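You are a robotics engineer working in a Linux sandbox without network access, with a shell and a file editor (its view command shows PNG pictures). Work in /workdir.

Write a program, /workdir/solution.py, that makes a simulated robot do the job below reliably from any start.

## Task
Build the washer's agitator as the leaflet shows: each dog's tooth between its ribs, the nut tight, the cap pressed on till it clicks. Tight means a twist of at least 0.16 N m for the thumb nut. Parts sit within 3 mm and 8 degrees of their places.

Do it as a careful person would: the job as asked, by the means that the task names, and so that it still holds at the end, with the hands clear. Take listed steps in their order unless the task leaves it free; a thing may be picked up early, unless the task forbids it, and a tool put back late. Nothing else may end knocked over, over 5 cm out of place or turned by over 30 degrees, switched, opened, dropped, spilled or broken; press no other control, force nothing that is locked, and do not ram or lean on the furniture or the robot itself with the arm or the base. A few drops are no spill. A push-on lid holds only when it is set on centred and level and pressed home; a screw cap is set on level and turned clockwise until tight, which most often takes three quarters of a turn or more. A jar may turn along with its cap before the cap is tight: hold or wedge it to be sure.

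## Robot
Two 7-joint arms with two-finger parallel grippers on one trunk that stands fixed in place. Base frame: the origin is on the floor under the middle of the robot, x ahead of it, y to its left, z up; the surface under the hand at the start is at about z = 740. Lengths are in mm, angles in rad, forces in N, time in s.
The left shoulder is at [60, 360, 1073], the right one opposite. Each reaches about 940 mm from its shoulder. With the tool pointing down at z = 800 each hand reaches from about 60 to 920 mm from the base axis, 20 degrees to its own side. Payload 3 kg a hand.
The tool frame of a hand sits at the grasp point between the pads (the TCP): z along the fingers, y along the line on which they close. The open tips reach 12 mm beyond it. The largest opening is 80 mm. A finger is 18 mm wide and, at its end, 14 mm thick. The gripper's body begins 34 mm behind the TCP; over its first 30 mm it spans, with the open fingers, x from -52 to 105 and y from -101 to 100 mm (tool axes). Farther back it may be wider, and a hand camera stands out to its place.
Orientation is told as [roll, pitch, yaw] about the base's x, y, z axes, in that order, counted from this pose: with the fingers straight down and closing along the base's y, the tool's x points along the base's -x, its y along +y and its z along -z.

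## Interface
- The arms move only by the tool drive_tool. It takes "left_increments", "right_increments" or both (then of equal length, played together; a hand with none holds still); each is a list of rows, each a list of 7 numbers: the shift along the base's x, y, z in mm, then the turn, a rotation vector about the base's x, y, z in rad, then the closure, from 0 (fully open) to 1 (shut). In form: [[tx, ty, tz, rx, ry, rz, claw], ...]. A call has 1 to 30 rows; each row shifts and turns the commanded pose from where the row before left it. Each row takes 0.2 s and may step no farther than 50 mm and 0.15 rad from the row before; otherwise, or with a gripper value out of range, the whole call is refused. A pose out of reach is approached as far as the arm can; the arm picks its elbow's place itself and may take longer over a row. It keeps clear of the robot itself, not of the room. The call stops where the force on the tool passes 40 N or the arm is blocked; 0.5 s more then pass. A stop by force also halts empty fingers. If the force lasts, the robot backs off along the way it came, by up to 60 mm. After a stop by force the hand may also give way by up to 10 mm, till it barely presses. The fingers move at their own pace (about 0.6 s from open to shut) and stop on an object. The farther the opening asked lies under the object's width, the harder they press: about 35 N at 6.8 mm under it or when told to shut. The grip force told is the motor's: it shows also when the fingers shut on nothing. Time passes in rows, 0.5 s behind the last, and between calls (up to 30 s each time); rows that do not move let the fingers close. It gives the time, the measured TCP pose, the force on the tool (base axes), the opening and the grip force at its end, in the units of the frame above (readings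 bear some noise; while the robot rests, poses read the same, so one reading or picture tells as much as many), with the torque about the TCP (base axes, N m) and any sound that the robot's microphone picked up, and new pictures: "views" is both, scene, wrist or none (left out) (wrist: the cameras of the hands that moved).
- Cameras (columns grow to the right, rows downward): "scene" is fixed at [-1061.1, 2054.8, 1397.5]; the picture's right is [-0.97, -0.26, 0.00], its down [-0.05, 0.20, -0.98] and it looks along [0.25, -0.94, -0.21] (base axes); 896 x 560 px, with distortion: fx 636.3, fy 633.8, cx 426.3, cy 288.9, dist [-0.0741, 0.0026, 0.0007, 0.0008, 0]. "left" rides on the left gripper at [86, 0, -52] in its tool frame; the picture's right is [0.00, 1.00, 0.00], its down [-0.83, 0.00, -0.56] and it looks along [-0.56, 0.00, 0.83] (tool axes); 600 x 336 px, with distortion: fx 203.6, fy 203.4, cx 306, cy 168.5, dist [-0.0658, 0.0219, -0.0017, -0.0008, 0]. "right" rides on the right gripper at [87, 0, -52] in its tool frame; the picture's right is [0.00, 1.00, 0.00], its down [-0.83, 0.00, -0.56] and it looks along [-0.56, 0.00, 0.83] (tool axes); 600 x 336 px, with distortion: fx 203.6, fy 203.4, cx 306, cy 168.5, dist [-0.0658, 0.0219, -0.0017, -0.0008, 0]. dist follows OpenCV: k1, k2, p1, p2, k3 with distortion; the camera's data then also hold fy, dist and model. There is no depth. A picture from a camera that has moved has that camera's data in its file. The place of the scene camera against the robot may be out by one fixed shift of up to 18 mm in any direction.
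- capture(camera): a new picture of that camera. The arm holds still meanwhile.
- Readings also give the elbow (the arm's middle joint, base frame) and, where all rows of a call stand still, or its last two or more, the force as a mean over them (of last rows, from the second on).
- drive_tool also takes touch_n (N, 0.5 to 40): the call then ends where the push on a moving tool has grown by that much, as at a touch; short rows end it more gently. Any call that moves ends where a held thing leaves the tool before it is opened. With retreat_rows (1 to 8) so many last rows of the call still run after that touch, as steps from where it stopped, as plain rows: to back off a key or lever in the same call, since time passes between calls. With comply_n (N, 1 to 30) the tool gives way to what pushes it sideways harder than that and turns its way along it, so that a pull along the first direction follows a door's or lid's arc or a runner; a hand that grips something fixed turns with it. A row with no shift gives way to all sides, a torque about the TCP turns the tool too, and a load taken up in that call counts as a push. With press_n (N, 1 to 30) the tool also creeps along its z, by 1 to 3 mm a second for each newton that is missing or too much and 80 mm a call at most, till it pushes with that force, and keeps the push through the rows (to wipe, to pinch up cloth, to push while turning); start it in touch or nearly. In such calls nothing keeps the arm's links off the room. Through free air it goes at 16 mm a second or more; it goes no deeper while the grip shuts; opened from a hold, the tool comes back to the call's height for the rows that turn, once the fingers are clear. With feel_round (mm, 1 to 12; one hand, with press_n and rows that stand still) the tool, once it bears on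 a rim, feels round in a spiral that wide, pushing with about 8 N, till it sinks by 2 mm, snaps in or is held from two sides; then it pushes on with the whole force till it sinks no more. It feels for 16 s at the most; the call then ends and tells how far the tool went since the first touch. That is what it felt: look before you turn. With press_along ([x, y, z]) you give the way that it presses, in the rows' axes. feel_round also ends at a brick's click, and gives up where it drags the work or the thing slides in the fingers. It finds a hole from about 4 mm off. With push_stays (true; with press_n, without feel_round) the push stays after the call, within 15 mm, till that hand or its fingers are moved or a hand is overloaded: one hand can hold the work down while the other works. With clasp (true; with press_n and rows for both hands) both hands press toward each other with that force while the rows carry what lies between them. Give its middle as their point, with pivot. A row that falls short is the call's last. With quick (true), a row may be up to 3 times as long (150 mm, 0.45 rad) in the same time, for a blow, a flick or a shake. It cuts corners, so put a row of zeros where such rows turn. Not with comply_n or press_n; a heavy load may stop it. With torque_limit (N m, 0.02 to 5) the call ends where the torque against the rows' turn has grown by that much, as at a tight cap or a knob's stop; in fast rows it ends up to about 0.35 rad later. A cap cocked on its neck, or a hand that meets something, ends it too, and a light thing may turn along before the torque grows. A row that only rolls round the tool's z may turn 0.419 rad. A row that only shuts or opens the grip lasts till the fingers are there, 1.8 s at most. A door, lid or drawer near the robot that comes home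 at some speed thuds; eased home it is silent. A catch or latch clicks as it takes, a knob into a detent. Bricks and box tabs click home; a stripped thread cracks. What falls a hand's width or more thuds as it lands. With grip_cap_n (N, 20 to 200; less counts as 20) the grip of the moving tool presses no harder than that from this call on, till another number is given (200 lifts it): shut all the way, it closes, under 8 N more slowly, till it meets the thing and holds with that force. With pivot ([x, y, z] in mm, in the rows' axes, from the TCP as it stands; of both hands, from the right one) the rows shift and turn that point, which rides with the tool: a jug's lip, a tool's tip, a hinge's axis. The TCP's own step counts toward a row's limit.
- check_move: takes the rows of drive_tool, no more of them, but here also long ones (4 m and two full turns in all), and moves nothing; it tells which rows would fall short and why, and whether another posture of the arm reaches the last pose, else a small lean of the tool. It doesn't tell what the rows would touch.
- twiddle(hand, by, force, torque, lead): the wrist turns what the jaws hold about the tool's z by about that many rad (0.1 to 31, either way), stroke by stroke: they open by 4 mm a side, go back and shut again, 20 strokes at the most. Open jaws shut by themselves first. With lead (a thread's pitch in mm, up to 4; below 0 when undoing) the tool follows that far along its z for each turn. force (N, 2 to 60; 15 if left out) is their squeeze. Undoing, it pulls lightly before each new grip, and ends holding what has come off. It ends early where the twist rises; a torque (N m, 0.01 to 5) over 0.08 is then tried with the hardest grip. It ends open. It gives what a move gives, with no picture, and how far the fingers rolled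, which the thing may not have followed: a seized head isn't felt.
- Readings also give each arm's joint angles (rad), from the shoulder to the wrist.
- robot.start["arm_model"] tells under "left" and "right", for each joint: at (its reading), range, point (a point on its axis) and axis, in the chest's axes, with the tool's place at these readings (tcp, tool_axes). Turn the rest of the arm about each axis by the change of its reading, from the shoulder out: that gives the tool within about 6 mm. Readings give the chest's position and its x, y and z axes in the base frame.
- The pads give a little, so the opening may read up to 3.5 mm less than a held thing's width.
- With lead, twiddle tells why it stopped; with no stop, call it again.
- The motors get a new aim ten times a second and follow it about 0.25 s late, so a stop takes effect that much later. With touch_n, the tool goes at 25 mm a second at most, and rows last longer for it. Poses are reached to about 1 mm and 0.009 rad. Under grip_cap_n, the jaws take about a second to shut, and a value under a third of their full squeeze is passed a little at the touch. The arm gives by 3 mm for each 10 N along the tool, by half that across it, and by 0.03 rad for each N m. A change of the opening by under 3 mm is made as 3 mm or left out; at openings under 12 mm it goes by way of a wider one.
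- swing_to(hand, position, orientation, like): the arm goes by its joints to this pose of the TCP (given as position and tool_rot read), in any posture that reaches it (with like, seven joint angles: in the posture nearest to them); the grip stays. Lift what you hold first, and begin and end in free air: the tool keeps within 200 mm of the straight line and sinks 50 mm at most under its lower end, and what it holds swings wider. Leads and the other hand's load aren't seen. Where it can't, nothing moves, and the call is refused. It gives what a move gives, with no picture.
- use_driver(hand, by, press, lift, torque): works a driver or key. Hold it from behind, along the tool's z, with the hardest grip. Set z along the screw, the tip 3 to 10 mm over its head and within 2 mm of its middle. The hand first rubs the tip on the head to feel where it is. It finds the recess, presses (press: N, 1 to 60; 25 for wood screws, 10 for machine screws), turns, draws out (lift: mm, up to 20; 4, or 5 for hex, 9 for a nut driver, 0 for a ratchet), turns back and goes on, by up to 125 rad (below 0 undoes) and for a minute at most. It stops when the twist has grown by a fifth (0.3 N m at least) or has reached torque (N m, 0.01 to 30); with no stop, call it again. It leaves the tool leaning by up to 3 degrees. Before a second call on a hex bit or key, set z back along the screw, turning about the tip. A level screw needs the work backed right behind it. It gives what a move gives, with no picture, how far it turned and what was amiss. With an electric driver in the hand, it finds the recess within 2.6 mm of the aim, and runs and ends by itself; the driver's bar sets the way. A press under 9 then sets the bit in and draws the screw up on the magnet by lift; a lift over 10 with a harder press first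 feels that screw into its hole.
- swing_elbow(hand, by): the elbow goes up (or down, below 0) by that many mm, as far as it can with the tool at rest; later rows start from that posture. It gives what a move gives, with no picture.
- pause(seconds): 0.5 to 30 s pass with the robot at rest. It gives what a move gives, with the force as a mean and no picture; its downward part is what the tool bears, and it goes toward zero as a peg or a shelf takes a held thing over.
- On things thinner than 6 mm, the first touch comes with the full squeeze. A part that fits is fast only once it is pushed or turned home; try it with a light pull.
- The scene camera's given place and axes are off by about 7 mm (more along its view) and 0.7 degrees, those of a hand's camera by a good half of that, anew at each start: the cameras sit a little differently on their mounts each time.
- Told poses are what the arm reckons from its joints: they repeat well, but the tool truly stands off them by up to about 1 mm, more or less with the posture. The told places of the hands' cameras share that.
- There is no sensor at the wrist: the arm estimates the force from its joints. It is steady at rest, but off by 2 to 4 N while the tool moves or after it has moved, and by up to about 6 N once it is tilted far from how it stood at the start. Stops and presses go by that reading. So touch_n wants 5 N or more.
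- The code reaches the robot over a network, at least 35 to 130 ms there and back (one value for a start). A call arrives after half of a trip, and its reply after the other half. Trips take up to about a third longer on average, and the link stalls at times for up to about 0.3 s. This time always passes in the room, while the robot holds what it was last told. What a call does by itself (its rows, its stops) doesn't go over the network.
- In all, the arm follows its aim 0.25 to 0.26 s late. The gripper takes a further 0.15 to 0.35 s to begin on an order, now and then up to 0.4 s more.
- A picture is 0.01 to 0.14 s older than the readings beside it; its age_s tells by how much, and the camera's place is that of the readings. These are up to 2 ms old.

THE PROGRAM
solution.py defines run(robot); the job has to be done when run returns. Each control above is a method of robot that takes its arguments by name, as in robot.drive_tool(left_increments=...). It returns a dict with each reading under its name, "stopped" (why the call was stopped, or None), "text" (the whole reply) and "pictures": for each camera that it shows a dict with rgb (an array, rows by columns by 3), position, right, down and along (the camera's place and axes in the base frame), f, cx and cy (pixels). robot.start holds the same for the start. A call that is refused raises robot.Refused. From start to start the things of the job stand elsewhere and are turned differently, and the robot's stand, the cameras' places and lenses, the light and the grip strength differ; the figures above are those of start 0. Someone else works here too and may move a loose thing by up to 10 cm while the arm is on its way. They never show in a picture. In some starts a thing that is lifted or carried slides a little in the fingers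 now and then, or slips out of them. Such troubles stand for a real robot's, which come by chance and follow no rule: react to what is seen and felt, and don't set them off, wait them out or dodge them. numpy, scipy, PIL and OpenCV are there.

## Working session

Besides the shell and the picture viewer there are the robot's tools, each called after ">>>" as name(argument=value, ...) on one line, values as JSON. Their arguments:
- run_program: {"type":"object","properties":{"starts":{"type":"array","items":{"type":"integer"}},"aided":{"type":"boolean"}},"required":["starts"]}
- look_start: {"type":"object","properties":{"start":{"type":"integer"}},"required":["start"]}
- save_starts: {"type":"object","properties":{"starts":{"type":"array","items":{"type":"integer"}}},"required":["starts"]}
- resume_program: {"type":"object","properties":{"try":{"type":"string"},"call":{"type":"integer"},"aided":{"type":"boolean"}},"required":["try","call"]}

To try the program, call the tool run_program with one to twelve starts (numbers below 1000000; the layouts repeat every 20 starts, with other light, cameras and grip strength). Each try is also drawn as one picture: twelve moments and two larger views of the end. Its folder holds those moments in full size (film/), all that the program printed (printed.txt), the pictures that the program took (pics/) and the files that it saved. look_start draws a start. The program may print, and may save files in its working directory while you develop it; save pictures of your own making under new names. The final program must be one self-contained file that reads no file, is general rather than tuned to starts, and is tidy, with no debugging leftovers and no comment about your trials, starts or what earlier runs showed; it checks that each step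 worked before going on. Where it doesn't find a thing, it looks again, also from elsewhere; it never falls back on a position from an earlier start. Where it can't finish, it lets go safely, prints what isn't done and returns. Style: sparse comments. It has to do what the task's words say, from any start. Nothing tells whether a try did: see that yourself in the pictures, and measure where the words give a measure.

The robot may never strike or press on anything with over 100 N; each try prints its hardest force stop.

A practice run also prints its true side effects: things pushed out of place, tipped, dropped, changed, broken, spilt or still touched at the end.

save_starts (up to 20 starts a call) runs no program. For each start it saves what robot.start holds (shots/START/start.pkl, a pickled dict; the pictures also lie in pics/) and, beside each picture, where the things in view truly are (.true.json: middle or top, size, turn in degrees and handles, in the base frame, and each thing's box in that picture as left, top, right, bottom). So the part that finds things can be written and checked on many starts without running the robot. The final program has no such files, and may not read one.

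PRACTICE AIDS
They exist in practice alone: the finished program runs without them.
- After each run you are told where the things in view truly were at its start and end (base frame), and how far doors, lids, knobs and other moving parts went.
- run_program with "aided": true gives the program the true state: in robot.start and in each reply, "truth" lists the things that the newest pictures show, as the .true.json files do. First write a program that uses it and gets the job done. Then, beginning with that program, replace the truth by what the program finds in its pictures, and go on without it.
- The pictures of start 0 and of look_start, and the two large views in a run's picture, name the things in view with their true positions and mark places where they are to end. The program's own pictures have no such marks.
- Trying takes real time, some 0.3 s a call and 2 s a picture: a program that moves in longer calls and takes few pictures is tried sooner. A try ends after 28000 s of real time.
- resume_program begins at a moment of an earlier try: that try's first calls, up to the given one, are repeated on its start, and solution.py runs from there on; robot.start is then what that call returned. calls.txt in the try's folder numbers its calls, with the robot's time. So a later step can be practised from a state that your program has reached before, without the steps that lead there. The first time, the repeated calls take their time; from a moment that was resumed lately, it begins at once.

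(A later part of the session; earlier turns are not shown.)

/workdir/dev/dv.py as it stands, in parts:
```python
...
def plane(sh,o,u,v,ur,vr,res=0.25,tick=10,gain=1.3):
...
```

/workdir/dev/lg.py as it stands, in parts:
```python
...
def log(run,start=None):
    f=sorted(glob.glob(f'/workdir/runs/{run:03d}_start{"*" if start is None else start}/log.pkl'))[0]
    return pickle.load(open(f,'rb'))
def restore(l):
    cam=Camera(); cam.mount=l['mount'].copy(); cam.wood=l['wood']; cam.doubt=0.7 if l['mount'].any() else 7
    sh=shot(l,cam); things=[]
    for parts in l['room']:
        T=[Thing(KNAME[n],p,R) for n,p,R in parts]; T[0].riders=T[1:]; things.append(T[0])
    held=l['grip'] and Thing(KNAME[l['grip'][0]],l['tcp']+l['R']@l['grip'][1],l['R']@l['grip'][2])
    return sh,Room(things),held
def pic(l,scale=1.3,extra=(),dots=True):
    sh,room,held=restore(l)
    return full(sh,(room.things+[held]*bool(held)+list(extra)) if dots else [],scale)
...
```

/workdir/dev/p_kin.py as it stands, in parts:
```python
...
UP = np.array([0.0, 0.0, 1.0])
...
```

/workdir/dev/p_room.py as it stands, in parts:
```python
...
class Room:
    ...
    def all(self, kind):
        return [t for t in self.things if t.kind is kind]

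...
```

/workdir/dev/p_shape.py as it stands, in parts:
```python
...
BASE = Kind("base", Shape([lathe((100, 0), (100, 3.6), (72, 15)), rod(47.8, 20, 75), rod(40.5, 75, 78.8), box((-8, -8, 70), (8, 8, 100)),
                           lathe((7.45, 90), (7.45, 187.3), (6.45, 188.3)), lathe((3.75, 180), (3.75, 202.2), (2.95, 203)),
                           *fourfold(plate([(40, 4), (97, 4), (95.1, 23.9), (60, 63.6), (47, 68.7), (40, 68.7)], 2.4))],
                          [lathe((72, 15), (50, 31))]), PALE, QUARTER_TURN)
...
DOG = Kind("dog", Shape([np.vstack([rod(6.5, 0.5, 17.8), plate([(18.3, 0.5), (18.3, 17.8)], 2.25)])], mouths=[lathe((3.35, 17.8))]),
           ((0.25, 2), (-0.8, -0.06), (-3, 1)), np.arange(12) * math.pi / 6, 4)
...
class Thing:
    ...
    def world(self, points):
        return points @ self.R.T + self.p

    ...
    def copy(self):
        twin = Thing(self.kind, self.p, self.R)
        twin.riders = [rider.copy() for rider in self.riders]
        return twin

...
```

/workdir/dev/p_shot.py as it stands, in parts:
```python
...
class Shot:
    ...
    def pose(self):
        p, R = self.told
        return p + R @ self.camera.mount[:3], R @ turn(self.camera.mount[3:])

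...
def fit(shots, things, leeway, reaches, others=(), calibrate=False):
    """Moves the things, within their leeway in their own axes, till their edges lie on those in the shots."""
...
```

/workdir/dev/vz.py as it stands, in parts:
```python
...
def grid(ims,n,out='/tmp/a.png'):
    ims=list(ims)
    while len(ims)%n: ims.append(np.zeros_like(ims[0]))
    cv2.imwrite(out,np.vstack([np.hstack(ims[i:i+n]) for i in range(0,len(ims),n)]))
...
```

>>> run_program(starts=[1,2,3,4,5,6,7,8], aided=true)

```text
start 1: the program ran to its end; ended at 259 s after 178 calls; force stops 0; side effects: agit dog is still touched; picture: runs/022_start1/film.png
truly, at the start (base frame, mm): agitator base middle [524.0, -48.0, 841.0], turned 71.0 degrees; thrust ring middle [605.0, 204.0, 748.0], turned -81.0 degrees; ratchet cam middle [579.0, 306.0, 753.0], turned -81.0 degrees; ratchet dog middle [419.0, 267.0, 753.0], turned -71.0 degrees; ratchet dog middle [431.0, 190.0, 753.0], turned -96.0 degrees; ratchet dog middle [489.0, 276.0, 753.0], turned -89.0 degrees; ratchet dog middle [499.0, 204.0, 753.0], turned -61.0 degrees; spiral auger middle [576.0, -386.0, 796.0], turned -90.0 degrees; bronze bearing middle [441.0, -310.0, 748.0], turned -90.0 degrees; thumb nut middle [416.0, -377.0, 751.0], turned -90.0 degrees; agitator cap middle [445.0, -453.0, 767.0], turned -90.0 degrees; blue auger tray middle [516.0, -385.0, 746.0], turned -90.0 degrees; blue ratchet tray middle [512.0, 250.0, 746.0], turned -81.0 degrees; agitator leaflet middle [819.0, -43.0, 873.0], turned -96.0 degrees
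truly, at the end (base frame, mm): agitator base middle [524.0, -48.0, 841.0], turned 71.0 degrees; ratchet cam middle [524.0, -48.0, 837.0], turned -110.0 degrees; ratchet dog middle [419.0, 267.0, 753.0], turned -71.0 degrees; ratchet dog middle [503.0, -66.0, 974.0], turned -154.0 degrees; ratchet dog middle [489.0, 276.0, 753.0], turned -89.0 degrees; ratchet dog middle [548.0, -30.0, 843.0], turned 30.0 degrees; spiral auger middle [576.0, -386.0, 796.0], turned -90.0 degrees; bronze bearing middle [441.0, -310.0, 748.0], turned -90.0 degrees; thumb nut middle [416.0, -377.0, 751.0], turned -90.0 degrees; agitator cap middle [445.0, -453.0, 767.0], turned -90.0 degrees; agitator leaflet middle [819.0, -43.0, 873.0], turned -96.0 degrees; blue ratchet tray middle [512.0, 250.0, 746.0], turned -81.0 degrees; blue auger tray middle [516.0, -385.0, 746.0], turned -90.0 degrees
220 #39 UPSET the dog does not go on
232 #41 UPSET the dog does not go on
247 #43 UPSET the dog does not go on
259 #45 UPSET the dog does not go on
cpu 27

start 2: the program ran to its end; ended at 410 s after 273 calls; force stops 0; side effects: none; picture: runs/022_start2/film.png
truly, at the start (base frame, mm): agitator base middle [517.0, 76.0, 841.0], turned 72.0 degrees; thrust ring middle [579.0, 362.0, 748.0], turned -93.0 degrees; ratchet cam middle [574.0, 467.0, 753.0], turned -93.0 degrees; ratchet dog middle [410.0, 462.0, 753.0], turned -83.0 degrees; ratchet dog middle [405.0, 384.0, 753.0], turned -108.0 degrees; ratchet dog middle [480.0, 456.0, 753.0], turned -101.0 degrees; ratchet dog middle [475.0, 384.0, 753.0], turned -73.0 degrees; spiral auger middle [575.0, -230.0, 796.0], turned -84.0 degrees; bronze bearing middle [432.0, -171.0, 748.0], turned -84.0 degrees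; thumb nut middle [415.0, -240.0, 751.0], turned -84.0 degrees; agitator cap middle [453.0, -312.0, 767.0], turned -84.0 degrees; blue ratchet tray middle [497.0, 426.0, 746.0], turned -93.0 degrees; blue auger tray middle [515.0, -237.0, 746.0], turned -84.0 degrees; agitator leaflet middle [831.0, 142.0, 873.0], turned -81.0 degrees
truly, at the end (base frame, mm): agitator base middle [517.0, 76.0, 841.0], turned 72.0 degrees; ratchet cam middle [517.0, 76.0, 837.0], turned -108.0 degrees; ratchet dog middle [536.0, 52.0, 843.0], turned -62.0 degrees; ratchet dog middle [498.0, 100.0, 843.0], turned 117.0 degrees; ratchet dog middle [493.0, 57.0, 843.0], turned -150.0 degrees; ratchet dog middle [541.0, 95.0, 843.0], turned 29.0 degrees; spiral auger middle [517.0, 76.0, 868.0], turned -71.0 degrees; bronze bearing middle [614.0, -125.0, 748.0], turned -83.0 degrees; thumb nut middle [415.0, -240.0, 751.0], turned -84.0 degrees; agitator cap middle [453.0, -312.0, 767.0], turned -84.0 degrees; blue auger tray middle [515.0, -237.0, 746.0], turned -84.0 degrees
325 #53 UPSET the dog does not go on
408 #67 UPSET the right hand did not get through: stopped in row 6 (right hand): the held thing left the tool; the
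408 #67 LOST time_s: 408.3
left_position: [449.9, 430.2, 1300.1]
left_tool_rot: [-0.002, 0.265, 2.004]
left_wrist
cpu 31

start 3: the program ran to its end; ended at 151 s after 91 calls; force stops 0; side effects: none; picture: runs/022_start3/film.png
truly, at the start (base frame, mm): agitator base middle [601.0, 6.0, 841.0], turned -152.0 degrees; thrust ring middle [660.0, 232.0, 748.0], turned -91.0 degrees; ratchet cam middle [652.0, 337.0, 753.0], turned -91.0 degrees; ratchet dog middle [487.0, 325.0, 753.0], turned -81.0 degrees; ratchet dog middle [486.0, 247.0, 753.0], turned -106.0 degrees; ratchet dog middle [557.0, 322.0, 753.0], turned -99.0 degrees; ratchet dog middle [556.0, 250.0, 753.0], turned -71.0 degrees; spiral auger middle [619.0, -290.0, 796.0], turned -82.0 degrees; bronze bearing middle [475.0, -235.0, 748.0], turned -82.0 degrees; thumb nut middle [460.0, -305.0, 751.0], turned -82.0 degrees; agitator cap middle [500.0, -376.0, 767.0], turned -82.0 degrees; blue ratchet tray middle [576.0, 293.0, 746.0], turned -91.0 degrees; blue auger tray middle [560.0, -298.0, 746.0], turned -82.0 degrees
truly, at the end (base frame, mm): agitator base middle [601.0, 6.0, 841.0], turned -152.0 degrees; thrust ring middle [601.0, 6.0, 823.0], turned -93.0 degrees; ratchet cam middle [568.0, -142.0, 756.0], turned 16.0 degrees; ratchet dog middle [487.0, 325.0, 753.0], turned -81.0 degrees; ratchet dog middle [486.0, 247.0, 753.0], turned -106.0 degrees; ratchet dog middle [557.0, 322.0, 753.0], turned -99.0 degrees; ratchet dog middle [556.0, 250.0, 753.0], turned -71.0 degrees; spiral auger middle [619.0, -290.0, 796.0], turned -82.0 degrees; bronze bearing middle [475.0, -235.0, 748.0], turned -82.0 degrees; thumb nut middle [460.0, -305.0, 751.0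], turned -82.0 degrees; agitator cap middle [500.0, -376.0, 767.0], turned -82.0 degrees; agitator leaflet middle [858.0, -28.0, 873.0], turned -89.0 degrees; blue auger tray middle [560.0, -298.0, 746.0], turned -82.0 degrees; blue ratchet tray middle [576.0, 293.0, 746.0], turned -91.0 degrees
149 #23 UPSET the left hand did not get through: stopped in row 15 (left hand): the held thing left the tool; the 
149 #23 LOST time_s: 148.8
left_position: [536.8, -27.2, 983.2]
left_tool_rot: [0.003, 0.778, -2.655]
left_wrist_
cpu 25

start 4: the program ran to its end; ended at 301 s after 200 calls; force stops 0; side effects: agit dog is still touched; picture: runs/022_start4/film.png
truly, at the start (base frame, mm): agitator base middle [585.0, -55.0, 841.0], turned -3.0 degrees; thrust ring middle [635.0, 156.0, 748.0], turned -89.0 degrees; ratchet cam middle [624.0, 261.0, 753.0], turned -89.0 degrees; ratchet dog middle [460.0, 246.0, 753.0], turned -79.0 degrees; ratchet dog middle [461.0, 168.0, 753.0], turned -104.0 degrees; ratchet dog middle [530.0, 244.0, 753.0], turned -97.0 degrees; ratchet dog middle [531.0, 172.0, 753.0], turned -69.0 degrees; spiral auger middle [619.0, -314.0, 796.0], turned -83.0 degrees; bronze bearing middle [475.0, -257.0, 748.0], turned -83.0 degrees; thumb nut middle [459.0, -327.0, 751.0], turned -83.0 degrees; agitator cap middle [499.0, -398.0, 767.0], turned -83.0 degrees; blue ratchet tray middle [550.0, 215.0, 746.0], turned -89.0 degrees; blue auger tray middle [559.0, -322.0, 746.0], turned -83.0 degrees
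truly, at the end (base frame, mm): agitator base middle [585.0, -55.0, 841.0], turned -3.0 degrees; ratchet cam middle [585.0, -55.0, 837.0], turned 177.0 degrees; ratchet dog middle [460.0, 246.0, 753.0], turned -79.0 degrees; ratchet dog middle [562.0, -38.0, 975.0], turned 133.0 degrees; ratchet dog middle [530.0, 244.0, 753.0], turned -97.0 degrees; ratchet dog middle [567.0, -80.0, 843.0], turned -138.0 degrees; spiral auger middle [619.0, -314.0, 796.0], turned -83.0 degrees; bronze bearing middle [475.0, -257.0, 748.0], turned -83.0 degrees; thumb nut middle [459.0, -327.0, 751.0], turned -83.0 degrees; agitator cap middle [499.0, -398.0, 767.0], turned -83.0 degrees; agitator leaflet middle [859.0, -76.0, 873.0], turned -88.0 degrees; blue ratchet tray middle [550.0, 215.0, 746.0], turned -89.0 degrees; blue auger tray middle [559.0, -322.0, 746.0], turned -83.0 degrees
204 #32 UPSET the dog does not go on
255 #41 UPSET the dog does not go on
270 #43 UPSET the dog does not go on
287 #45 UPSET the dog does not go on
301 #47 UPSET the dog does not go on
cpu 29

start 5: the program ran to its end; ended at 289 s after 192 calls; force stops 0; side effects: agit dog is still touched; picture: runs/022_start5/film.png
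truly, at the start (base frame, mm): agitator base middle [494.0, -22.0, 841.0], turned -19.0 degrees; thrust ring middle [603.0, 256.0, 748.0], turned -81.0 degrees; ratchet cam middle [577.0, 359.0, 753.0], turned -81.0 degrees; ratchet dog middle [417.0, 319.0, 753.0], turned -71.0 degrees; ratchet dog middle [429.0, 243.0, 753.0], turned -96.0 degrees; ratchet dog middle [486.0, 328.0, 753.0], turned -89.0 degrees; ratchet dog middle [497.0, 257.0, 753.0], turned -61.0 degrees; spiral auger middle [580.0, -310.0, 796.0], turned -90.0 degrees; bronze bearing middle [445.0, -234.0, 748.0], turned -90.0 degrees; thumb nut middle [420.0, -301.0, 751.0], turned -90.0 degrees; agitator cap middle [449.0, -377.0, 767.0], turned -90.0 degrees; blue auger tray middle [520.0, -309.0, 746.0], turned -90.0 degrees; blue ratchet tray middle [510.0, 303.0, 746.0], turned -81.0 degrees; agitator leaflet middle [824.0, -56.0, 873.0], turned -91.0 degrees
truly, at the end (base frame, mm): agitator base middle [494.0, -22.0, 841.0], turned -19.0 degrees; ratchet cam middle [494.0, -22.0, 837.0], turned -106.0 degrees; ratchet dog middle [514.0, -45.0, 843.0], turned -62.0 degrees; ratchet dog middle [429.0, 243.0, 753.0], turned -96.0 degrees; ratchet dog middle [471.0, -41.0, 843.0], turned -151.0 degrees; ratchet dog middle [517.0, -2.0, 843.0], turned 29.0 degrees; spiral auger middle [580.0, -310.0, 796.0], turned -90.0 degrees; bronze bearing middle [445.0, -234.0, 748.0], turned -90.0 degrees; thumb nut middle [420.0, -301.0, 751.0], turned -90.0 degrees; agitator cap middle [449.0, -377.0, 767.0], turned -90.0 degrees; blue ratchet tray middle [510.0, 303.0, 746.0], turned -81.0 degrees
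289 #51 UPSET the left arm finds no way
289 #51 UPSET the left arm finds no way
289 #51 UPSET the left arm finds no way
289 #51 UPSET the left arm finds no way
cpu 28

start 6: the program ran to its end; ended at 608 s after 323 calls; force stops 0; side effects: none; picture: runs/022_start6/film.png
truly, at the start (base frame, mm): agitator base middle [602.0, 46.0, 841.0], turned 97.0 degrees; thrust ring middle [628.0, 304.0, 748.0], turned -90.0 degrees; ratchet cam middle [618.0, 409.0, 753.0], turned -90.0 degrees; ratchet dog middle [454.0, 396.0, 753.0], turned -80.0 degrees; ratchet dog middle [454.0, 318.0, 753.0], turned -105.0 degrees; ratchet dog middle [524.0, 394.0, 753.0], turned -98.0 degrees; ratchet dog middle [524.0, 322.0, 753.0], turned -70.0 degrees; spiral auger middle [637.0, -222.0, 796.0], turned -91.0 degrees; bronze bearing middle [504.0, -144.0, 748.0], turned -91.0 degrees; thumb nut middle [477.0, -210.0, 751.0], turned -91.0 degrees; agitator cap middle [505.0, -287.0, 767.0], turned -91.0 degrees; blue auger tray middle [577.0, -221.0, 746.0], turned -91.0 degrees; blue ratchet tray middle [543.0, 365.0, 746.0], turned -90.0 degrees
truly, at the end (base frame, mm): agitator base middle [602.0, 47.0, 841.0], turned 96.0 degrees; ratchet cam middle [602.0, 46.0, 837.0], turned -174.0 degrees; ratchet dog middle [629.0, 33.0, 843.0], turned -36.0 degrees; ratchet dog middle [588.0, 20.0, 843.0], turned -129.0 degrees; ratchet dog middle [616.0, 73.0, 843.0], turned 52.0 degrees; ratchet dog middle [576.0, 61.0, 843.0], turned 142.0 degrees; spiral auger middle [602.0, 47.0, 868.0], turned -86.0 degrees; bronze bearing middle [602.0, 47.0, 924.0], turned -86.0 degrees; thumb nut middle [602.0, 47.0, 936.0], turned -85.0 degrees;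 agitator cap middle [602.0, 47.0, 935.0], turned -85.0 degrees
206 #36 UPSET the dog has been moved
cpu 37

start 7: the program ran to its end; ended at 607 s after 320 calls; force stops 0; side effects: none; picture: runs/022_start7/film.png
truly, at the start (base frame, mm): agitator base middle [435.0, 4.0, 841.0], turned 96.0 degrees; thrust ring middle [525.0, 250.0, 748.0], turned -97.0 degrees; ratchet cam middle [527.0, 355.0, 753.0], turned -97.0 degrees; ratchet dog middle [362.0, 360.0, 753.0], turned -87.0 degrees; ratchet dog middle [353.0, 283.0, 753.0], turned -112.0 degrees; ratchet dog middle [431.0, 350.0, 753.0], turned -105.0 degrees; ratchet dog middle [423.0, 278.0, 753.0], turned -77.0 degrees; spiral auger middle [520.0, -274.0, 796.0], turned -83.0 degrees; bronze bearing middle [377.0, -216.0, 748.0], turned -83.0 degrees; thumb nut middle [360.0, -285.0, 751.0], turned -83.0 degrees; agitator cap middle [399.0, -357.0, 767.0], turned -83.0 degrees; blue ratchet tray middle [447.0, 319.0, 746.0], turned -97.0 degrees; blue auger tray middle [461.0, -281.0, 746.0], turned -83.0 degrees; agitator leaflet middle [786.0, -88.0, 873.0], turned -89.0 degrees
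truly, at the end (base frame, mm): agitator base middle [435.0, 4.0, 841.0], turned 96.0 degrees; ratchet cam middle [435.0, 4.0, 837.0], turned -82.0 degrees; ratchet dog middle [422.0, -24.0, 843.0], turned -127.0 degrees; ratchet dog middle [462.0, -10.0, 843.0], turned -37.0 degrees; ratchet dog middle [448.0, 31.0, 843.0], turned 53.0 degrees; ratchet dog middle [408.0, 17.0, 843.0], turned 146.0 degrees; spiral auger middle [434.0, 4.0, 868.0], turned -69.0 degrees; bronze bearing middle [435.0, 4.0, 924.0], turned -77.0 degrees; thumb nut middle [435.0, 4.0, 936.0], turned -76.0 degrees; agitator cap middle [435.0, 4.0, 936.0], turned -77.0 degrees
163 #29 UPSET the dog is not where it was
198 #37 UPSET the dog is not where it was
cpu 36

start 8: the program ran to its end; ended at 377 s after 261 calls; force stops 0; side effects: agit dog is still touched; picture: runs/022_start8/film.png
truly, at the start (base frame, mm): agitator base middle [483.0, 38.0, 841.0], turned -85.0 degrees; thrust ring middle [570.0, 250.0, 748.0], turned -96.0 degrees; ratchet cam middle [571.0, 356.0, 753.0], turned -96.0 degrees; ratchet dog middle [406.0, 359.0, 753.0], turned -86.0 degrees; ratchet dog middle [398.0, 281.0, 753.0], turned -111.0 degrees; ratchet dog middle [475.0, 350.0, 753.0], turned -104.0 degrees; ratchet dog middle [468.0, 278.0, 753.0], turned -76.0 degrees; spiral auger middle [573.0, -254.0, 796.0], turned -89.0 degrees; bronze bearing middle [437.0, -180.0, 748.0], turned -89.0 degrees; thumb nut middle [413.0, -247.0, 751.0], turned -89.0 degrees; agitator cap middle [443.0, -323.0, 767.0], turned -89.0 degrees; blue ratchet tray middle [491.0, 319.0, 746.0], turned -96.0 degrees; agitator leaflet middle [818.0, -76.0, 873.0], turned -80.0 degrees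; blue auger tray middle [513.0, -254.0, 746.0], turned -89.0 degrees
truly, at the end (base frame, mm): agitator base middle [483.0, 38.0, 841.0], turned -85.0 degrees; ratchet cam middle [483.0, 38.0, 837.0], turned -84.0 degrees; ratchet dog middle [469.0, 11.0, 843.0], turned -130.0 degrees; ratchet dog middle [459.0, 51.0, 977.0], turned 142.0 degrees; ratchet dog middle [510.0, 24.0, 843.0], turned -35.0 degrees; ratchet dog middle [498.0, 65.0, 843.0], turned 52.0 degrees; spiral auger middle [573.0, -254.0, 796.0], turned -89.0 degrees; bronze bearing middle [437.0, -180.0, 748.0], turned -89.0 degrees; thumb nut middle [413.0, -247.0, 751.0], turned -89.0 degrees; agitator cap middle [443.0, -323.0, 767.0], turned -89.0 degrees; blue ratchet tray middle [491.0, 319.0, 746.0], turned -96.0 degrees; blue auger tray middle [513.0, -254.0, 746.0], turned -89.0 degrees; agitator leaflet middle [818.0, -76.0, 873.0], turned -80.0 degrees
190 #32 UPSET the dog does not go on
207 #34 UPSET the dog does not go on
336 #57 UPSET the dog does not go on
348 #59 UPSET the dog does not go on
365 #61 UPSET the dog does not go on
377 #63 UPSET the dog does not go on
cpu 36
```

```bash
cd /workdir/runs; for s in 1 4 8; do echo == $s; grep -E "gripped.*dog|inhand.*dog|low |touch |UPSET" 022_start$s/notes.txt | sed -e 's/l\[[^]]*\] //' | tail -n +3 | cut -c1-190 | head -24; done
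```

```text
== 1
168 #30 gripped az-63 g24.1 dog err[ 0.5 -0.8  1.6 -1.6] 0.72 1.58
174 #31 inhand az26 g24.1 dog err[ 1.  -0.8 -0.3 -1.9] 0.76 [-0.4 -0.2 -2.4] loose dog err[ 1.2 -0.6 -1.1 -1. ] 0.78 1.91
177 #32 low dog err[ 1.1 -0.2 -0.5 -1.8] 0.54 cam err[-0.2 -0.5  1.2  0.1] 0.66 [ 0.  -0.1  0. ] 0.04
181 #32 touch az26 g24.1 -2.33 [ 2.6 -0.9  0.9] True
202 #37 gripped az-97 g24.1 dog err[-0.2 -1.   0.9 -3.1] 0.73 0.95
206 #38 inhand az-152 g24.1 dog err[-1.9 -1.6 -1.2 -1.5] 0.66 [ 0.9 -2.1 -2. ] loose dog err[-2.7 -1.8 -2.8 -0.1] 0.76 3.14
210 #39 low dog TILT3 err[-3.6 -2.1 -2.   0.1] 0.24 cam err[-0.5 -1.6  1.4  0.1] 0.63 [-0.2  0.   0. ] -0.03
216 #39 touch az-155 g24.1 7.96 [ 2.4 -1.3 -0.6] True
220 #39 UPSET the dog does not go on
222 #40 inhand az-155 g24.1 dog TILT4 err[-3.2 -2.3 -2.9 -0.1] 0.77 [-0.1  0.3 -0.5] loose dog TILT4 err[-3.1 -2.3 -2.8 -0.2] 0.77 -0.12
226 #41 low dog TILT4 err[-3.1 -1.8 -2.9 -0.1] 0.62 cam err[-0.6 -1.2  1.6 -0.5] 0.65 [ 0.4 -0.2  0. ] 0.50
229 #41 touch az-155 g24.1 7.42 [ 1.1 -0.9 -1. ] True
232 #41 UPSET the dog does not go on
234 #42 inhand az-155 g24.1 dog TILT8 err[-4.2 -2.7 -4.2 -3.7] 0.58 [-0.  -1.8 -2. ] loose dog TILT8 err[-4.2 -2.7 -2.2 -0. ] 0.78 -4.79
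238 #43 low dog TILT3 err[-4.2 -3.1 -3.7 -0.1] 0.32 cam err[-0.5 -1.2  1.5 -0. ] 0.68 [ 0.8 -0.1  0. ] 0.92
243 #43 touch az-154 g24.1 7.05 [ 2.2 -1.7 -0.4] True
247 #43 UPSET the dog does not go on
249 #44 inhand az-155 g24.1 dog TILT3 err[-3.4 -2.1 -3.2  0.1] 0.77 [-0.3  0.3  0.2] loose dog TILT3 err[-3.3 -2.1 -3.   0.1] 0.77 -0.23
253 #45 low dog TILT3 err[-3.8 -2.  -2.9  0.1] 0.45 cam err[-0.3 -1.6  1.5 -0.3] 0.65 [0.1 0.2 0. ] -0.37
256 #45 touch az-155 g24.1 6.84 [ 1.8  1.2 -2.3] True
259 #45 UPSET the dog does not go on
== 4
185 #30 gripped az-70 g24.1 dog err[ 0.1 -0.5  0.7 -1.9] 0.79 0.66
189 #31 inhand az-136 g24.1 dog err[-0.8 -2.1 -1.2 -2.3] 0.69 [ 0.3 -1.3 -1.9] loose dog err[-1.2 -2.3 -2.1 -0.3] 0.77 2.88
194 #32 low dog TILT3 err[-1.6 -2.5 -1.4  0.2] 0.73 cam err[-0.1 -1.   1.3  0.4] 0.74 [0.5 0.1 0. ] 0.13
200 #32 touch az-138 g24.1 7.46 [-1.   0.6  0.1] True
204 #32 UPSET the dog does not go on
206 #33 inhand az-138 g24.1 dog TILT3 err[-2.3 -2.3 -1.9 -0.4] 0.78 [-0.1 -0.1 -0. ] loose dog TILT3 err[-2.5 -2.4 -2.1 -0.4] 0.78 0.44
210 #34 low dog TILT3 err[-2.5 -2.5 -1.3  0.1] 0.60 cam err[-0.  -1.1  1.2  0.3] 0.76 [ 0.5 -0.1  0. ] 0.13
216 #34 touch az-138 g24.1 7.05 [-1.5  1.5  1.2] True
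237 #39 gripped az-106 g24.1 dog err[-0.2 -0.5  1.4 -1.2] 0.83 1.41
243 #40 inhand az-228 g24.1 dog err[-1.3 -0.2 -0.6 -1.2] 0.73 [ 0.1 -0.  -1.8] loose dog err[-1.8  0.3 -2.1 -1.1] 0.81 2.68
248 #41 low dog TILT3 err[-2.   0.5 -1.7 -1. ] 0.63 cam err[-0.2 -1.7  1.2 -0.5] 0.69 [ 0.2 -0.2  0. ] 0.23
251 #41 touch az-229 g24.1 7.37 [-1.2  1.8  0. ] True
255 #41 UPSET the dog does not go on
257 #42 inhand az-229 g24.1 dog TILT3 err[-1.5  0.6 -1.3 -1.3] 0.78 [-0.2 -0.5  0. ] loose dog TILT3 err[-1.6  0.7 -1.4 -1.2] 0.78 0.02
264 #43 low dog TILT3 err[-1.5  0.8 -1.3 -0.9] 0.53 cam err[-0.4 -1.5  1.2 -0.3] 0.60 [-0.  -0.6  0. ] -0.60
266 #43 touch az-229 g24.1 7.98 [-0.4  1.1 -0.8] True
270 #43 UPSET the dog does not go on
272 #44 inhand az-228 g24.1 dog TILT3 err[-1.6  0.8 -1.2 -0.2] 0.81 [ 0.3 -0.1  0.1] loose dog TILT3 err[-1.6  0.9 -1.4 -0.3] 0.81 0.20
279 #45 low dog TILT3 err[-1.7  1.  -1.7 -0. ] 0.40 cam err[-0.3 -1.3  1.4 -0.1] 0.60 [ 0.4 -0.5  0. ] -0.45
283 #45 touch az-230 g24.1 8.18 [-0.1  0.8  0.6] True
287 #45 UPSET the dog does not go on
289 #46 inhand az-229 g24.1 dog TILT4 err[-1.9  1.4 -2.4 -0.4] 0.77 [-0.1 -0.6 -1.2] loose dog TILT4 err[-1.7  1.  -1.5  0.2] 0.79 -1.26
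294 #47 low dog TILT4 err[-2.4  1.  -2.4 -0.9] 0.73 cam err[ 0.1 -1.6  1.2  0. ] 0.64 [-0.2 -0.1  0. ] -0.18
297 #47 touch az-228 g24.1 6.01 [-0.7  1.9  0.8] True
== 8
174 #30 gripped az-87 g24.4 dog err[-0.5  0.8  1.2 -1.2] 0.82 1.25
179 #31 inhand az-129 g24.4 dog TILT4 err[ 0.9  1.6  2.3 -1.3] 0.69 [-0.6 -0.3  0.9] loose dog TILT4 err[-0.2  0.6 -1.3 -1. ] 0.82 5.53
183 #32 low dog TILT2 err[-1.3  0.4 -1.3 -0.7] 0.62 cam err[0.5 1.6 1.1 0.4] 0.73 [ 1.  -0.1  0. ] 1.89
186 #32 touch az-128 g24.4 7.39 [ 0.4 -0.2 -0.3] True
190 #32 UPSET the dog does not go on
192 #33 inhand az-130 g24.4 dog TILT3 err[-0.9 -0.3 -1.7 -0.5] 0.76 [ 0.1 -0.6 -0.7] loose dog TILT3 err[-0.9 -0.2 -1.4 -0.4] 0.77 -0.66
198 #34 low dog TILT4 err[-1.1 -0.1 -1.2 -0.6] 0.64 cam err[0.8 1.9 1.  0.2] 0.74 [ 0.7 -0.1  0. ] 1.81
204 #34 touch az-129 g24.4 7.37 [-1.8  0.  -0.4] True
207 #34 UPSET the dog does not go on
209 #35 inhand az-130 g24.4 dog TILT6 err[-2.  -1.1 -2.8 -1.2] 0.68 [ 0.  -1.3 -1.5] loose dog TILT6 err[-2.  -0.7 -1.3 -0.2] 0.78 -2.66
213 #36 low dog TILT3 err[-1.6 -0.3 -2.2 -0.3] 0.67 cam err[0.7 1.7 1.  0.1] 0.75 [ 0.4 -0.1  0. ] 0.72
216 #36 touch az-130 g24.4 6.29 [-1.  -0.3  0.9] True
237 #41 gripped az-105 g24.4 dog err[-0.3  1.1  1.2 -1.5] 0.82 1.24
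242 #42 inhand az-39 g24.4 dog err[ 1.   0.6 -0.8 -1.1] 0.75 [ 0.5 -1.7 -1.7] loose dog err[ 1.8 -0.4 -3.3 -0.2] 0.82 3.41
246 #43 low dog TILT3 err[ 1.2 -1.  -2.6 -0.5] 0.70 cam err[-0.5  1.4  1.   0.1] 0.71 [0.2 0.5 0. ] 0.62
249 #43 touch az-40 g24.4 5.46 [0.2 1.5 0.7] True
272 #48 gripped az-76 g24.4 dog err[-0.6  1.   1.1 -1.6] 0.78 1.10
278 #49 inhand az52 g24.4 dog err[ 0.4  0.8  0.4 -0.4] 0.75 [-0.8 -1.9 -0.3] loose dog err[ 0.5  0.9  0.1 -0.3] 0.75 0.19
282 #50 low dog err[ 0.9  0.7 -0.1 -0.4] 0.70 cam err[ 0.2  0.8  1.2 -0.7] 0.63 [-0.3  0.3  0. ] 0.82
289 #50 touch az52 g24.4 -0.73 [ 1.   0.4 -0.6] True
319 #55 gripped az-112 g24.4 dog err[-0.4  1.1  0.9 -1.2] 0.79 0.89
324 #56 inhand az-219 g24.4 dog TILT3 err[-0.3  0.6  1.7 -1.1] 0.68 [-0.7 -1.3  0.1] loose dog TILT3 err[-0.6  1.2 -0.3 -1.2] 0.79 3.72
329 #57 low dog TILT1 err[-0.7  1.7 -0.1 -0.8] 0.62 cam err[ 0.6  0.5  1.  -1. ] 0.56 [0.3 0.1 0. ] -0.31
332 #57 touch az-220 g24.4 8.34 [ 0.1  2.1 -1. ] True
```

```bash
cd /workdir/runs; grep -h TILT 022_*/notes.txt | sed -e 's/[lr]\[[^]]*\] //' | cut -c1-200; grep -A3 -B6 -m1 UPSET 022_start3/notes.txt | cut -c1-260; grep -B5 -m1 LOST 022_start2/notes.txt | cut -c1-260
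```

```text
137 #24 inhand az70 g28.8 cam TILT1 err[-0.1 -0.5  1.9 -0.4] 0.75 [ 0.1 -0.1 -0.6] loose cam TILT1 err[-0.1 -0.5  1.9 -0.3] 0.75 0.09
210 #39 low dog TILT3 er0.24 cam err[-0.5 -1.6  1.4  0.1] 0.63 [-0.2  0.   0. ] -0.03
222 #40 inhand az-155 g24.1 dog TILT4 err[-3.2 -2.3 -2.9 -0.1] 0.77 [-0.1  0.3 -0.5] loose dog TILT4 err[-3.1 -2.3 -2.8 -0.2] 0.77 -0.12
226 #41 low dog TILT4 er0.62 cam err[-0.6 -1.2  1.6 -0.5] 0.65 [ 0.4 -0.2  0. ] 0.50
234 #42 inhand az-155 g24.1 dog TILT8 err[-4.2 -2.7 -4.2 -3.7] 0.58 [-0.  -1.8 -2. ] loose dog TILT8 err[-4.2 -2.7 -2.2 -0. ] 0.78 -4.79
238 #43 low dog TILT3 er0.32 cam err[-0.5 -1.2  1.5 -0. ] 0.68 [ 0.8 -0.1  0. ] 0.92
249 #44 inhand az-155 g24.1 dog TILT3 err[-3.4 -2.1 -3.2  0.1] 0.77 [-0.3  0.3  0.2] loose dog TILT3 err[-3.3 -2.1 -3.   0.1] 0.77 -0.23
253 #45 low dog TILT3 er0.45 cam err[-0.3 -1.6  1.5 -0.3] 0.65 [0.1 0.2 0. ] -0.37
185 #31 inhand az-63 g24.2 dog TILT5 err[ 0.4  2.2  3.6 -0.8] 0.65 [0.2 0.3 2. ] loose dog TILT5 err[ 0.9  0.2 -1.   0.2] 0.82 8.35
190 #32 low dog TILT3 er0.60 cam err[ 0.9 -0.3  1.  -0.5] 0.73 [ 0.3 -0.1  0. ] 0.07
311 #52 inhand az118 g24.2 dog TILT2 err[ 0.9  0.3  0.9 -2.3] 0.71 [-1.1 -0.3  0.4] loose dog TILT2 err[ 0.6  1.2 -1.7 -1.6] 0.77 4.84
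316 #53 low dog TILT3 er0.68 cam err[ 0.3  0.1  1.4 -0.3] 0.61 [0.  0.2 0. ] -0.47
328 #54 inhand az116 g24.2 dog TILT4 err[-0.7  2.3 -1.5 -0.3] 0.77 [ 0.  -0.2  0. ] loose dog TILT4 err[-0.6  2.3 -1.2 -0. ] 0.79 -0.54
332 #55 low dog TILT3 er0.81 cam err[ 0.5 -0.1  1.1 -0.4] 0.61 [-0.1  0.   0. ] -0.47
194 #32 low dog TILT3 er0.73 cam err[-0.1 -1.   1.3  0.4] 0.74 [0.5 0.1 0. ] 0.13
206 #33 inhand az-138 g24.1 dog TILT3 err[-2.3 -2.3 -1.9 -0.4] 0.78 [-0.1 -0.1 -0. ] loose dog TILT3 err[-2.5 -2.4 -2.1 -0.4] 0.78 0.44
210 #34 low dog TILT3 er0.60 cam err[-0.  -1.1  1.2  0.3] 0.76 [ 0.5 -0.1  0. ] 0.13
248 #41 low dog TILT3 er0.63 cam err[-0.2 -1.7  1.2 -0.5] 0.69 [ 0.2 -0.2  0. ] 0.23
257 #42 inhand az-229 g24.1 dog TILT3 err[-1.5  0.6 -1.3 -1.3] 0.78 [-0.2 -0.5  0. ] loose dog TILT3 err[-1.6  0.7 -1.4 -1.2] 0.78 0.02
264 #43 low dog TILT3 er0.53 cam err[-0.4 -1.5  1.2 -0.3] 0.60 [-0.  -0.6  0. ] -0.60
272 #44 inhand az-228 g24.1 dog TILT3 err[-1.6  0.8 -1.2 -0.2] 0.81 [ 0.3 -0.1  0.1] loose dog TILT3 err[-1.6  0.9 -1.4 -0.3] 0.81 0.20
279 #45 low dog TILT3 er0.40 cam err[-0.3 -1.3  1.4 -0.1] 0.60 [ 0.4 -0.5  0. ] -0.45
289 #46 inhand az-229 g24.1 dog TILT4 err[-1.9  1.4 -2.4 -0.4] 0.77 [-0.1 -0.6 -1.2] loose dog TILT4 err[-1.7  1.  -1.5  0.2] 0.79 -1.26
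294 #47 low dog TILT4 er0.73 cam err[ 0.1 -1.6  1.2  0. ] 0.64 [-0.2 -0.1  0. ] -0.18
187 #32 low dog TILT1 er0.69 cam err[ 1.3 -0.5  0.2 -0.1] 0.73 [0.3 0.1 0. ] 0.30
188 #32 low dog TILT1 er0.64 cam err[-0.3 -0.4  0.9 -0.3] 0.76 [0.3 0.3 0. ] 0.14
230 #41 low dog TILT3 er0.78 cam err[-0.5 -0.7  0.9 -0.3] 0.74 [ 0.1 -0.   0. ] 0.24
183 #34 low dog TILT3 er0.56 cam err[ 0.8 -0.4  1.8 -0.3] 0.74 [0.2 0.  0. ] -0.16
220 #41 inhand az-37 g24.1 dog TILT3 err[ 1.2 -1.6 -0.2  0.1] 0.79 [-0.2 -1.  -2. ] loose dog TILT3 err[ 1.3 -1.6 -0.3  0.1] 0.79 -0.15
224 #42 low dog TILT2 er0.53 cam err[ 0.1 -0.2  2.2 -0.1] 0.71 [0.5 0.1 0. ] 0.04
299 #56 low dog TILT1 er0.44 cam err[ 0.7 -1.2  2.   0.6] 0.62 [-1.  -1.9  0. ] 2.65
333 #62 inhand az96 g53.0 auger TILT1 err[-1.8 -0.2  2.8  0. ] 0.68 [-0.7 -0.1 -0.4] loose auger TILT1 err[-1.8 -0.2  2.8  0. ] 0.69 0.02
366 #69 inhand az95 g30.9 bearing TILT1 err[-1.2  0.9  1.2  0. ] 0.71 [ 0.5 -0.3  0. ] loose bearing TILT1 err[-1.2  1.2  1.   0. ] 0.71 -0.26
179 #31 inhand az-129 g24.4 dog TILT4 err[ 0.9  1.6  2.3 -1.3] 0.69 [-0.6 -0.3  0.9] loose dog TILT4 err[-0.2  0.6 -1.3 -1. ] 0.82 5.53
183 #32 low dog TILT2 er0.62 cam err[0.5 1.6 1.1 0.4] 0.73 [ 1.  -0.1  0. ] 1.89
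192 #33 inhand az-130 g24.4 dog TILT3 err[-0.9 -0.3 -1.7 -0.5] 0.76 [ 0.1 -0.6 -0.7] loose dog TILT3 err[-0.9 -0.2 -1.4 -0.4] 0.77 -0.66
198 #34 low dog TILT4 er0.64 cam err[0.8 1.9 1.  0.2] 0.74 [ 0.7 -0.1  0. ] 1.81
209 #35 inhand az-130 g24.4 dog TILT6 err[-2.  -1.1 -2.8 -1.2] 0.68 [ 0.  -1.3 -1.5] loose dog TILT6 err[-2.  -0.7 -1.3 -0.2] 0.78 -2.66
213 #36 low dog TILT3 er0.67 cam err[0.7 1.7 1.  0.1] 0.75 [ 0.4 -0.1  0. ] 0.72
246 #43 low dog TILT3 er0.70 cam err[-0.5  1.4  1.   0.1] 0.71 [0.2 0.5 0. ] 0.62
324 #56 inhand az-219 g24.4 dog TILT3 err[-0.3  0.6  1.7 -1.1] 0.68 [-0.7 -1.3  0.1] loose dog TILT3 err[-0.6  1.2 -0.3 -1.2] 0.79 3.72
329 #57 low dog TILT1 er0.62 cam err[ 0.6  0.5  1.  -1. ] 0.56 [0.3 0.1 0. ] -0.31
338 #58 inhand az-220 g24.4 dog TILT3 err[-1.4  2.2 -2.2 -0.6] 0.79 [-0.2 -1.1 -1.7] loose dog TILT3 err[-1.   2.  -1.2 -0.4] 0.81 -1.29
342 #59 low dog TILT3 er0.48 cam err[0.1 0.6 0.9 0.4] 0.56 [ 0.2 -0.   0. ] 0.11
350 #60 inhand az-220 g24.4 dog TILT6 err[-1.8  1.1 -1.6  0.6] 0.55 [1.1 0.1 0.6] loose dog TILT6 err[-2.1  2.8 -1.7 -0.2] 0.78 -4.12
357 #61 low dog TILT2 er0.55 cam err[ 0.2  0.6  1.3 -0.5] 0.52 [0.5 0.3 0. ] -0.85
367 #62 inhand az-221 g24.4 dog TILT4 err[-1.6  2.9 -4.  -1.9] 0.74 [ 0.3 -0.9 -1.7] loose dog TILT4 err[-1.   2.4 -1.6 -0.6] 0.79 -2.49
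371 #63 low dog TILT4 er0.57 cam err[0.  0.5 1.2 0.9] 0.52 [ 0.1 -0.2  0. ] 0.46
114 #17 entry l[602.    9.4 963.1] az87 g46.9
122 #18 touch l[601.8   9.9 850.1] az88 g46.9 1.05 [0.2 0.6 2.6] False
126 #20 after l[601.6  10.1 985.3] az88 g58.9 True 0.82
142 #22 pregrasp l[651.4 335.1 788.6] az-90 g47.8 cam err[-0.8  0.3  0.   0.2]
145 #23 gripped l[651.8 334.8 766.2] az-90 g28.8 cam err[-0.7  0.1  1.3  0.2] 0.86 1.31
149 #23 TEXT ['stopped in row 15 (left hand): the held thing left the tool; the commanded pose is now the measured one']
149 #23 UPSET the left hand did not get through: stopped in row 15 (left hand): the held thing left the tool; the commanded pose is now the measured one
149 #23 LOST time_s: 148.8
left_position: [536.8, -27.2, 983.2]
left_tool_rot: [0.003, 0.778, -2.655]
392 #64 after r[517.6  75.8 983.7] az102 g66.0 True 0.62
402 #66 pregrasp r[ 432.4 -170.5  779.6] az90 g48.0 bearing err[0.5 0.3 0.  0. ]
406 #67 gripped r[ 432.5 -170.5  757.4] az90 g31.0 bearing err[-0.2  0.2  1.3  0. ] 0.75 1.35
408 #67 TEXT ['heard: thud', 'stopped in row 6 (right hand): the held thing left the tool; the commanded pose is now the measured one']
408 #67 UPSET the right hand did not get through: stopped in row 6 (right hand): the held thing left the tool; the commanded pose is now the measured one
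408 #67 LOST time_s: 408.3
```

```bash
cd /workdir/dev; export OMP_NUM_THREADS=1 OPENBLAS_NUM_THREADS=1; grep -m1 -A12 LOST ../runs/022_start2/notes.txt | grep right_pos; python - <<'E'
from lg import *
A=log(22,2); B=log(22,3)
for L in (A,B): print(L[-1]['tcp'],[(t['name'],t['centre'],t['tilt'],t['foot_top_z']) for t in L[-1]['truth'] if t['name'].split()[-1] in('bearing','cam')])
grid([pic(A[-1],dots=False),pic(B[-1],dots=False)],2)
E
```

```text
right_position: [433.8, -165.5, 972.3]
[ 433.5 -165.7 1032.4] [('ratchet cam', [517.0, 76.0, 837.0], 0, [828.0, 846.0]), ('bronze bearing', [614.0, -125.0, 748.0], 0, [744.0, 752.0])]
[ 536.5  -26.6 1042.7] [('ratchet cam', [568.0, -142.0, 756.0], 10, [739.0, 773.0]), ('bronze bearing', [475.0, -235.0, 748.0], 0, [744.0, 752.0])]
```

View /tmp/a.png

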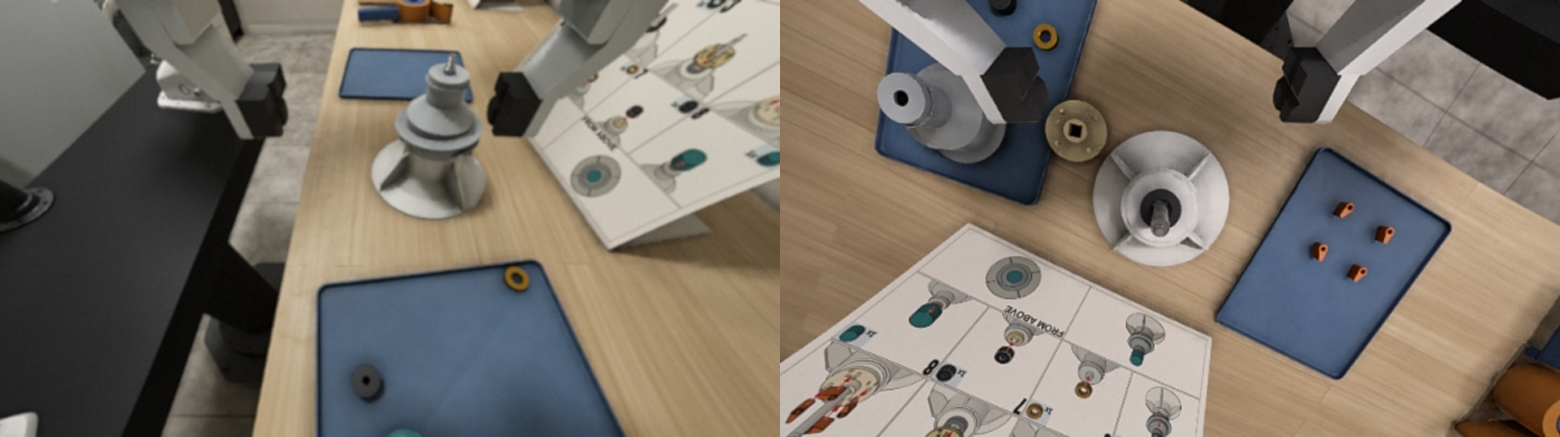

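```bash
cd /workdir/dev; export OMP_NUM_THREADS=1 OPENBLAS_NUM_THREADS=1; python - <<'E'
from lg import *
ims=[]
# top-down rectified views of seated dogs seen close in the low looks
for s,i in ((2,41),(8,50),(6,47),(7,49)):
    L=log(22,s)
    for i in range(len(L)):
        l=L[i]
        if l['grip'] and l['grip'][0]=='dog' and 865<l['tcp'][2]<878:
            sh,room,held=restore(l); b=room.all(BASE)[0]
            for d in b.riders:
                if d.kind is DOG and np.linalg.norm((d.p-sh.pose[0])[:2])<25:
                    d=d.copy(); fit([sh],[d],[3,3,1,0,0,.1],(5,3,2,1.5))
                    ims.append(plane(sh,d.world(UP*18),d.R[:,0],d.R[:,1],(-10,22),(-10,10),0.05,5,1.2))
grid(ims[:4],2)
print(len(ims))
E
```

```text
12
```

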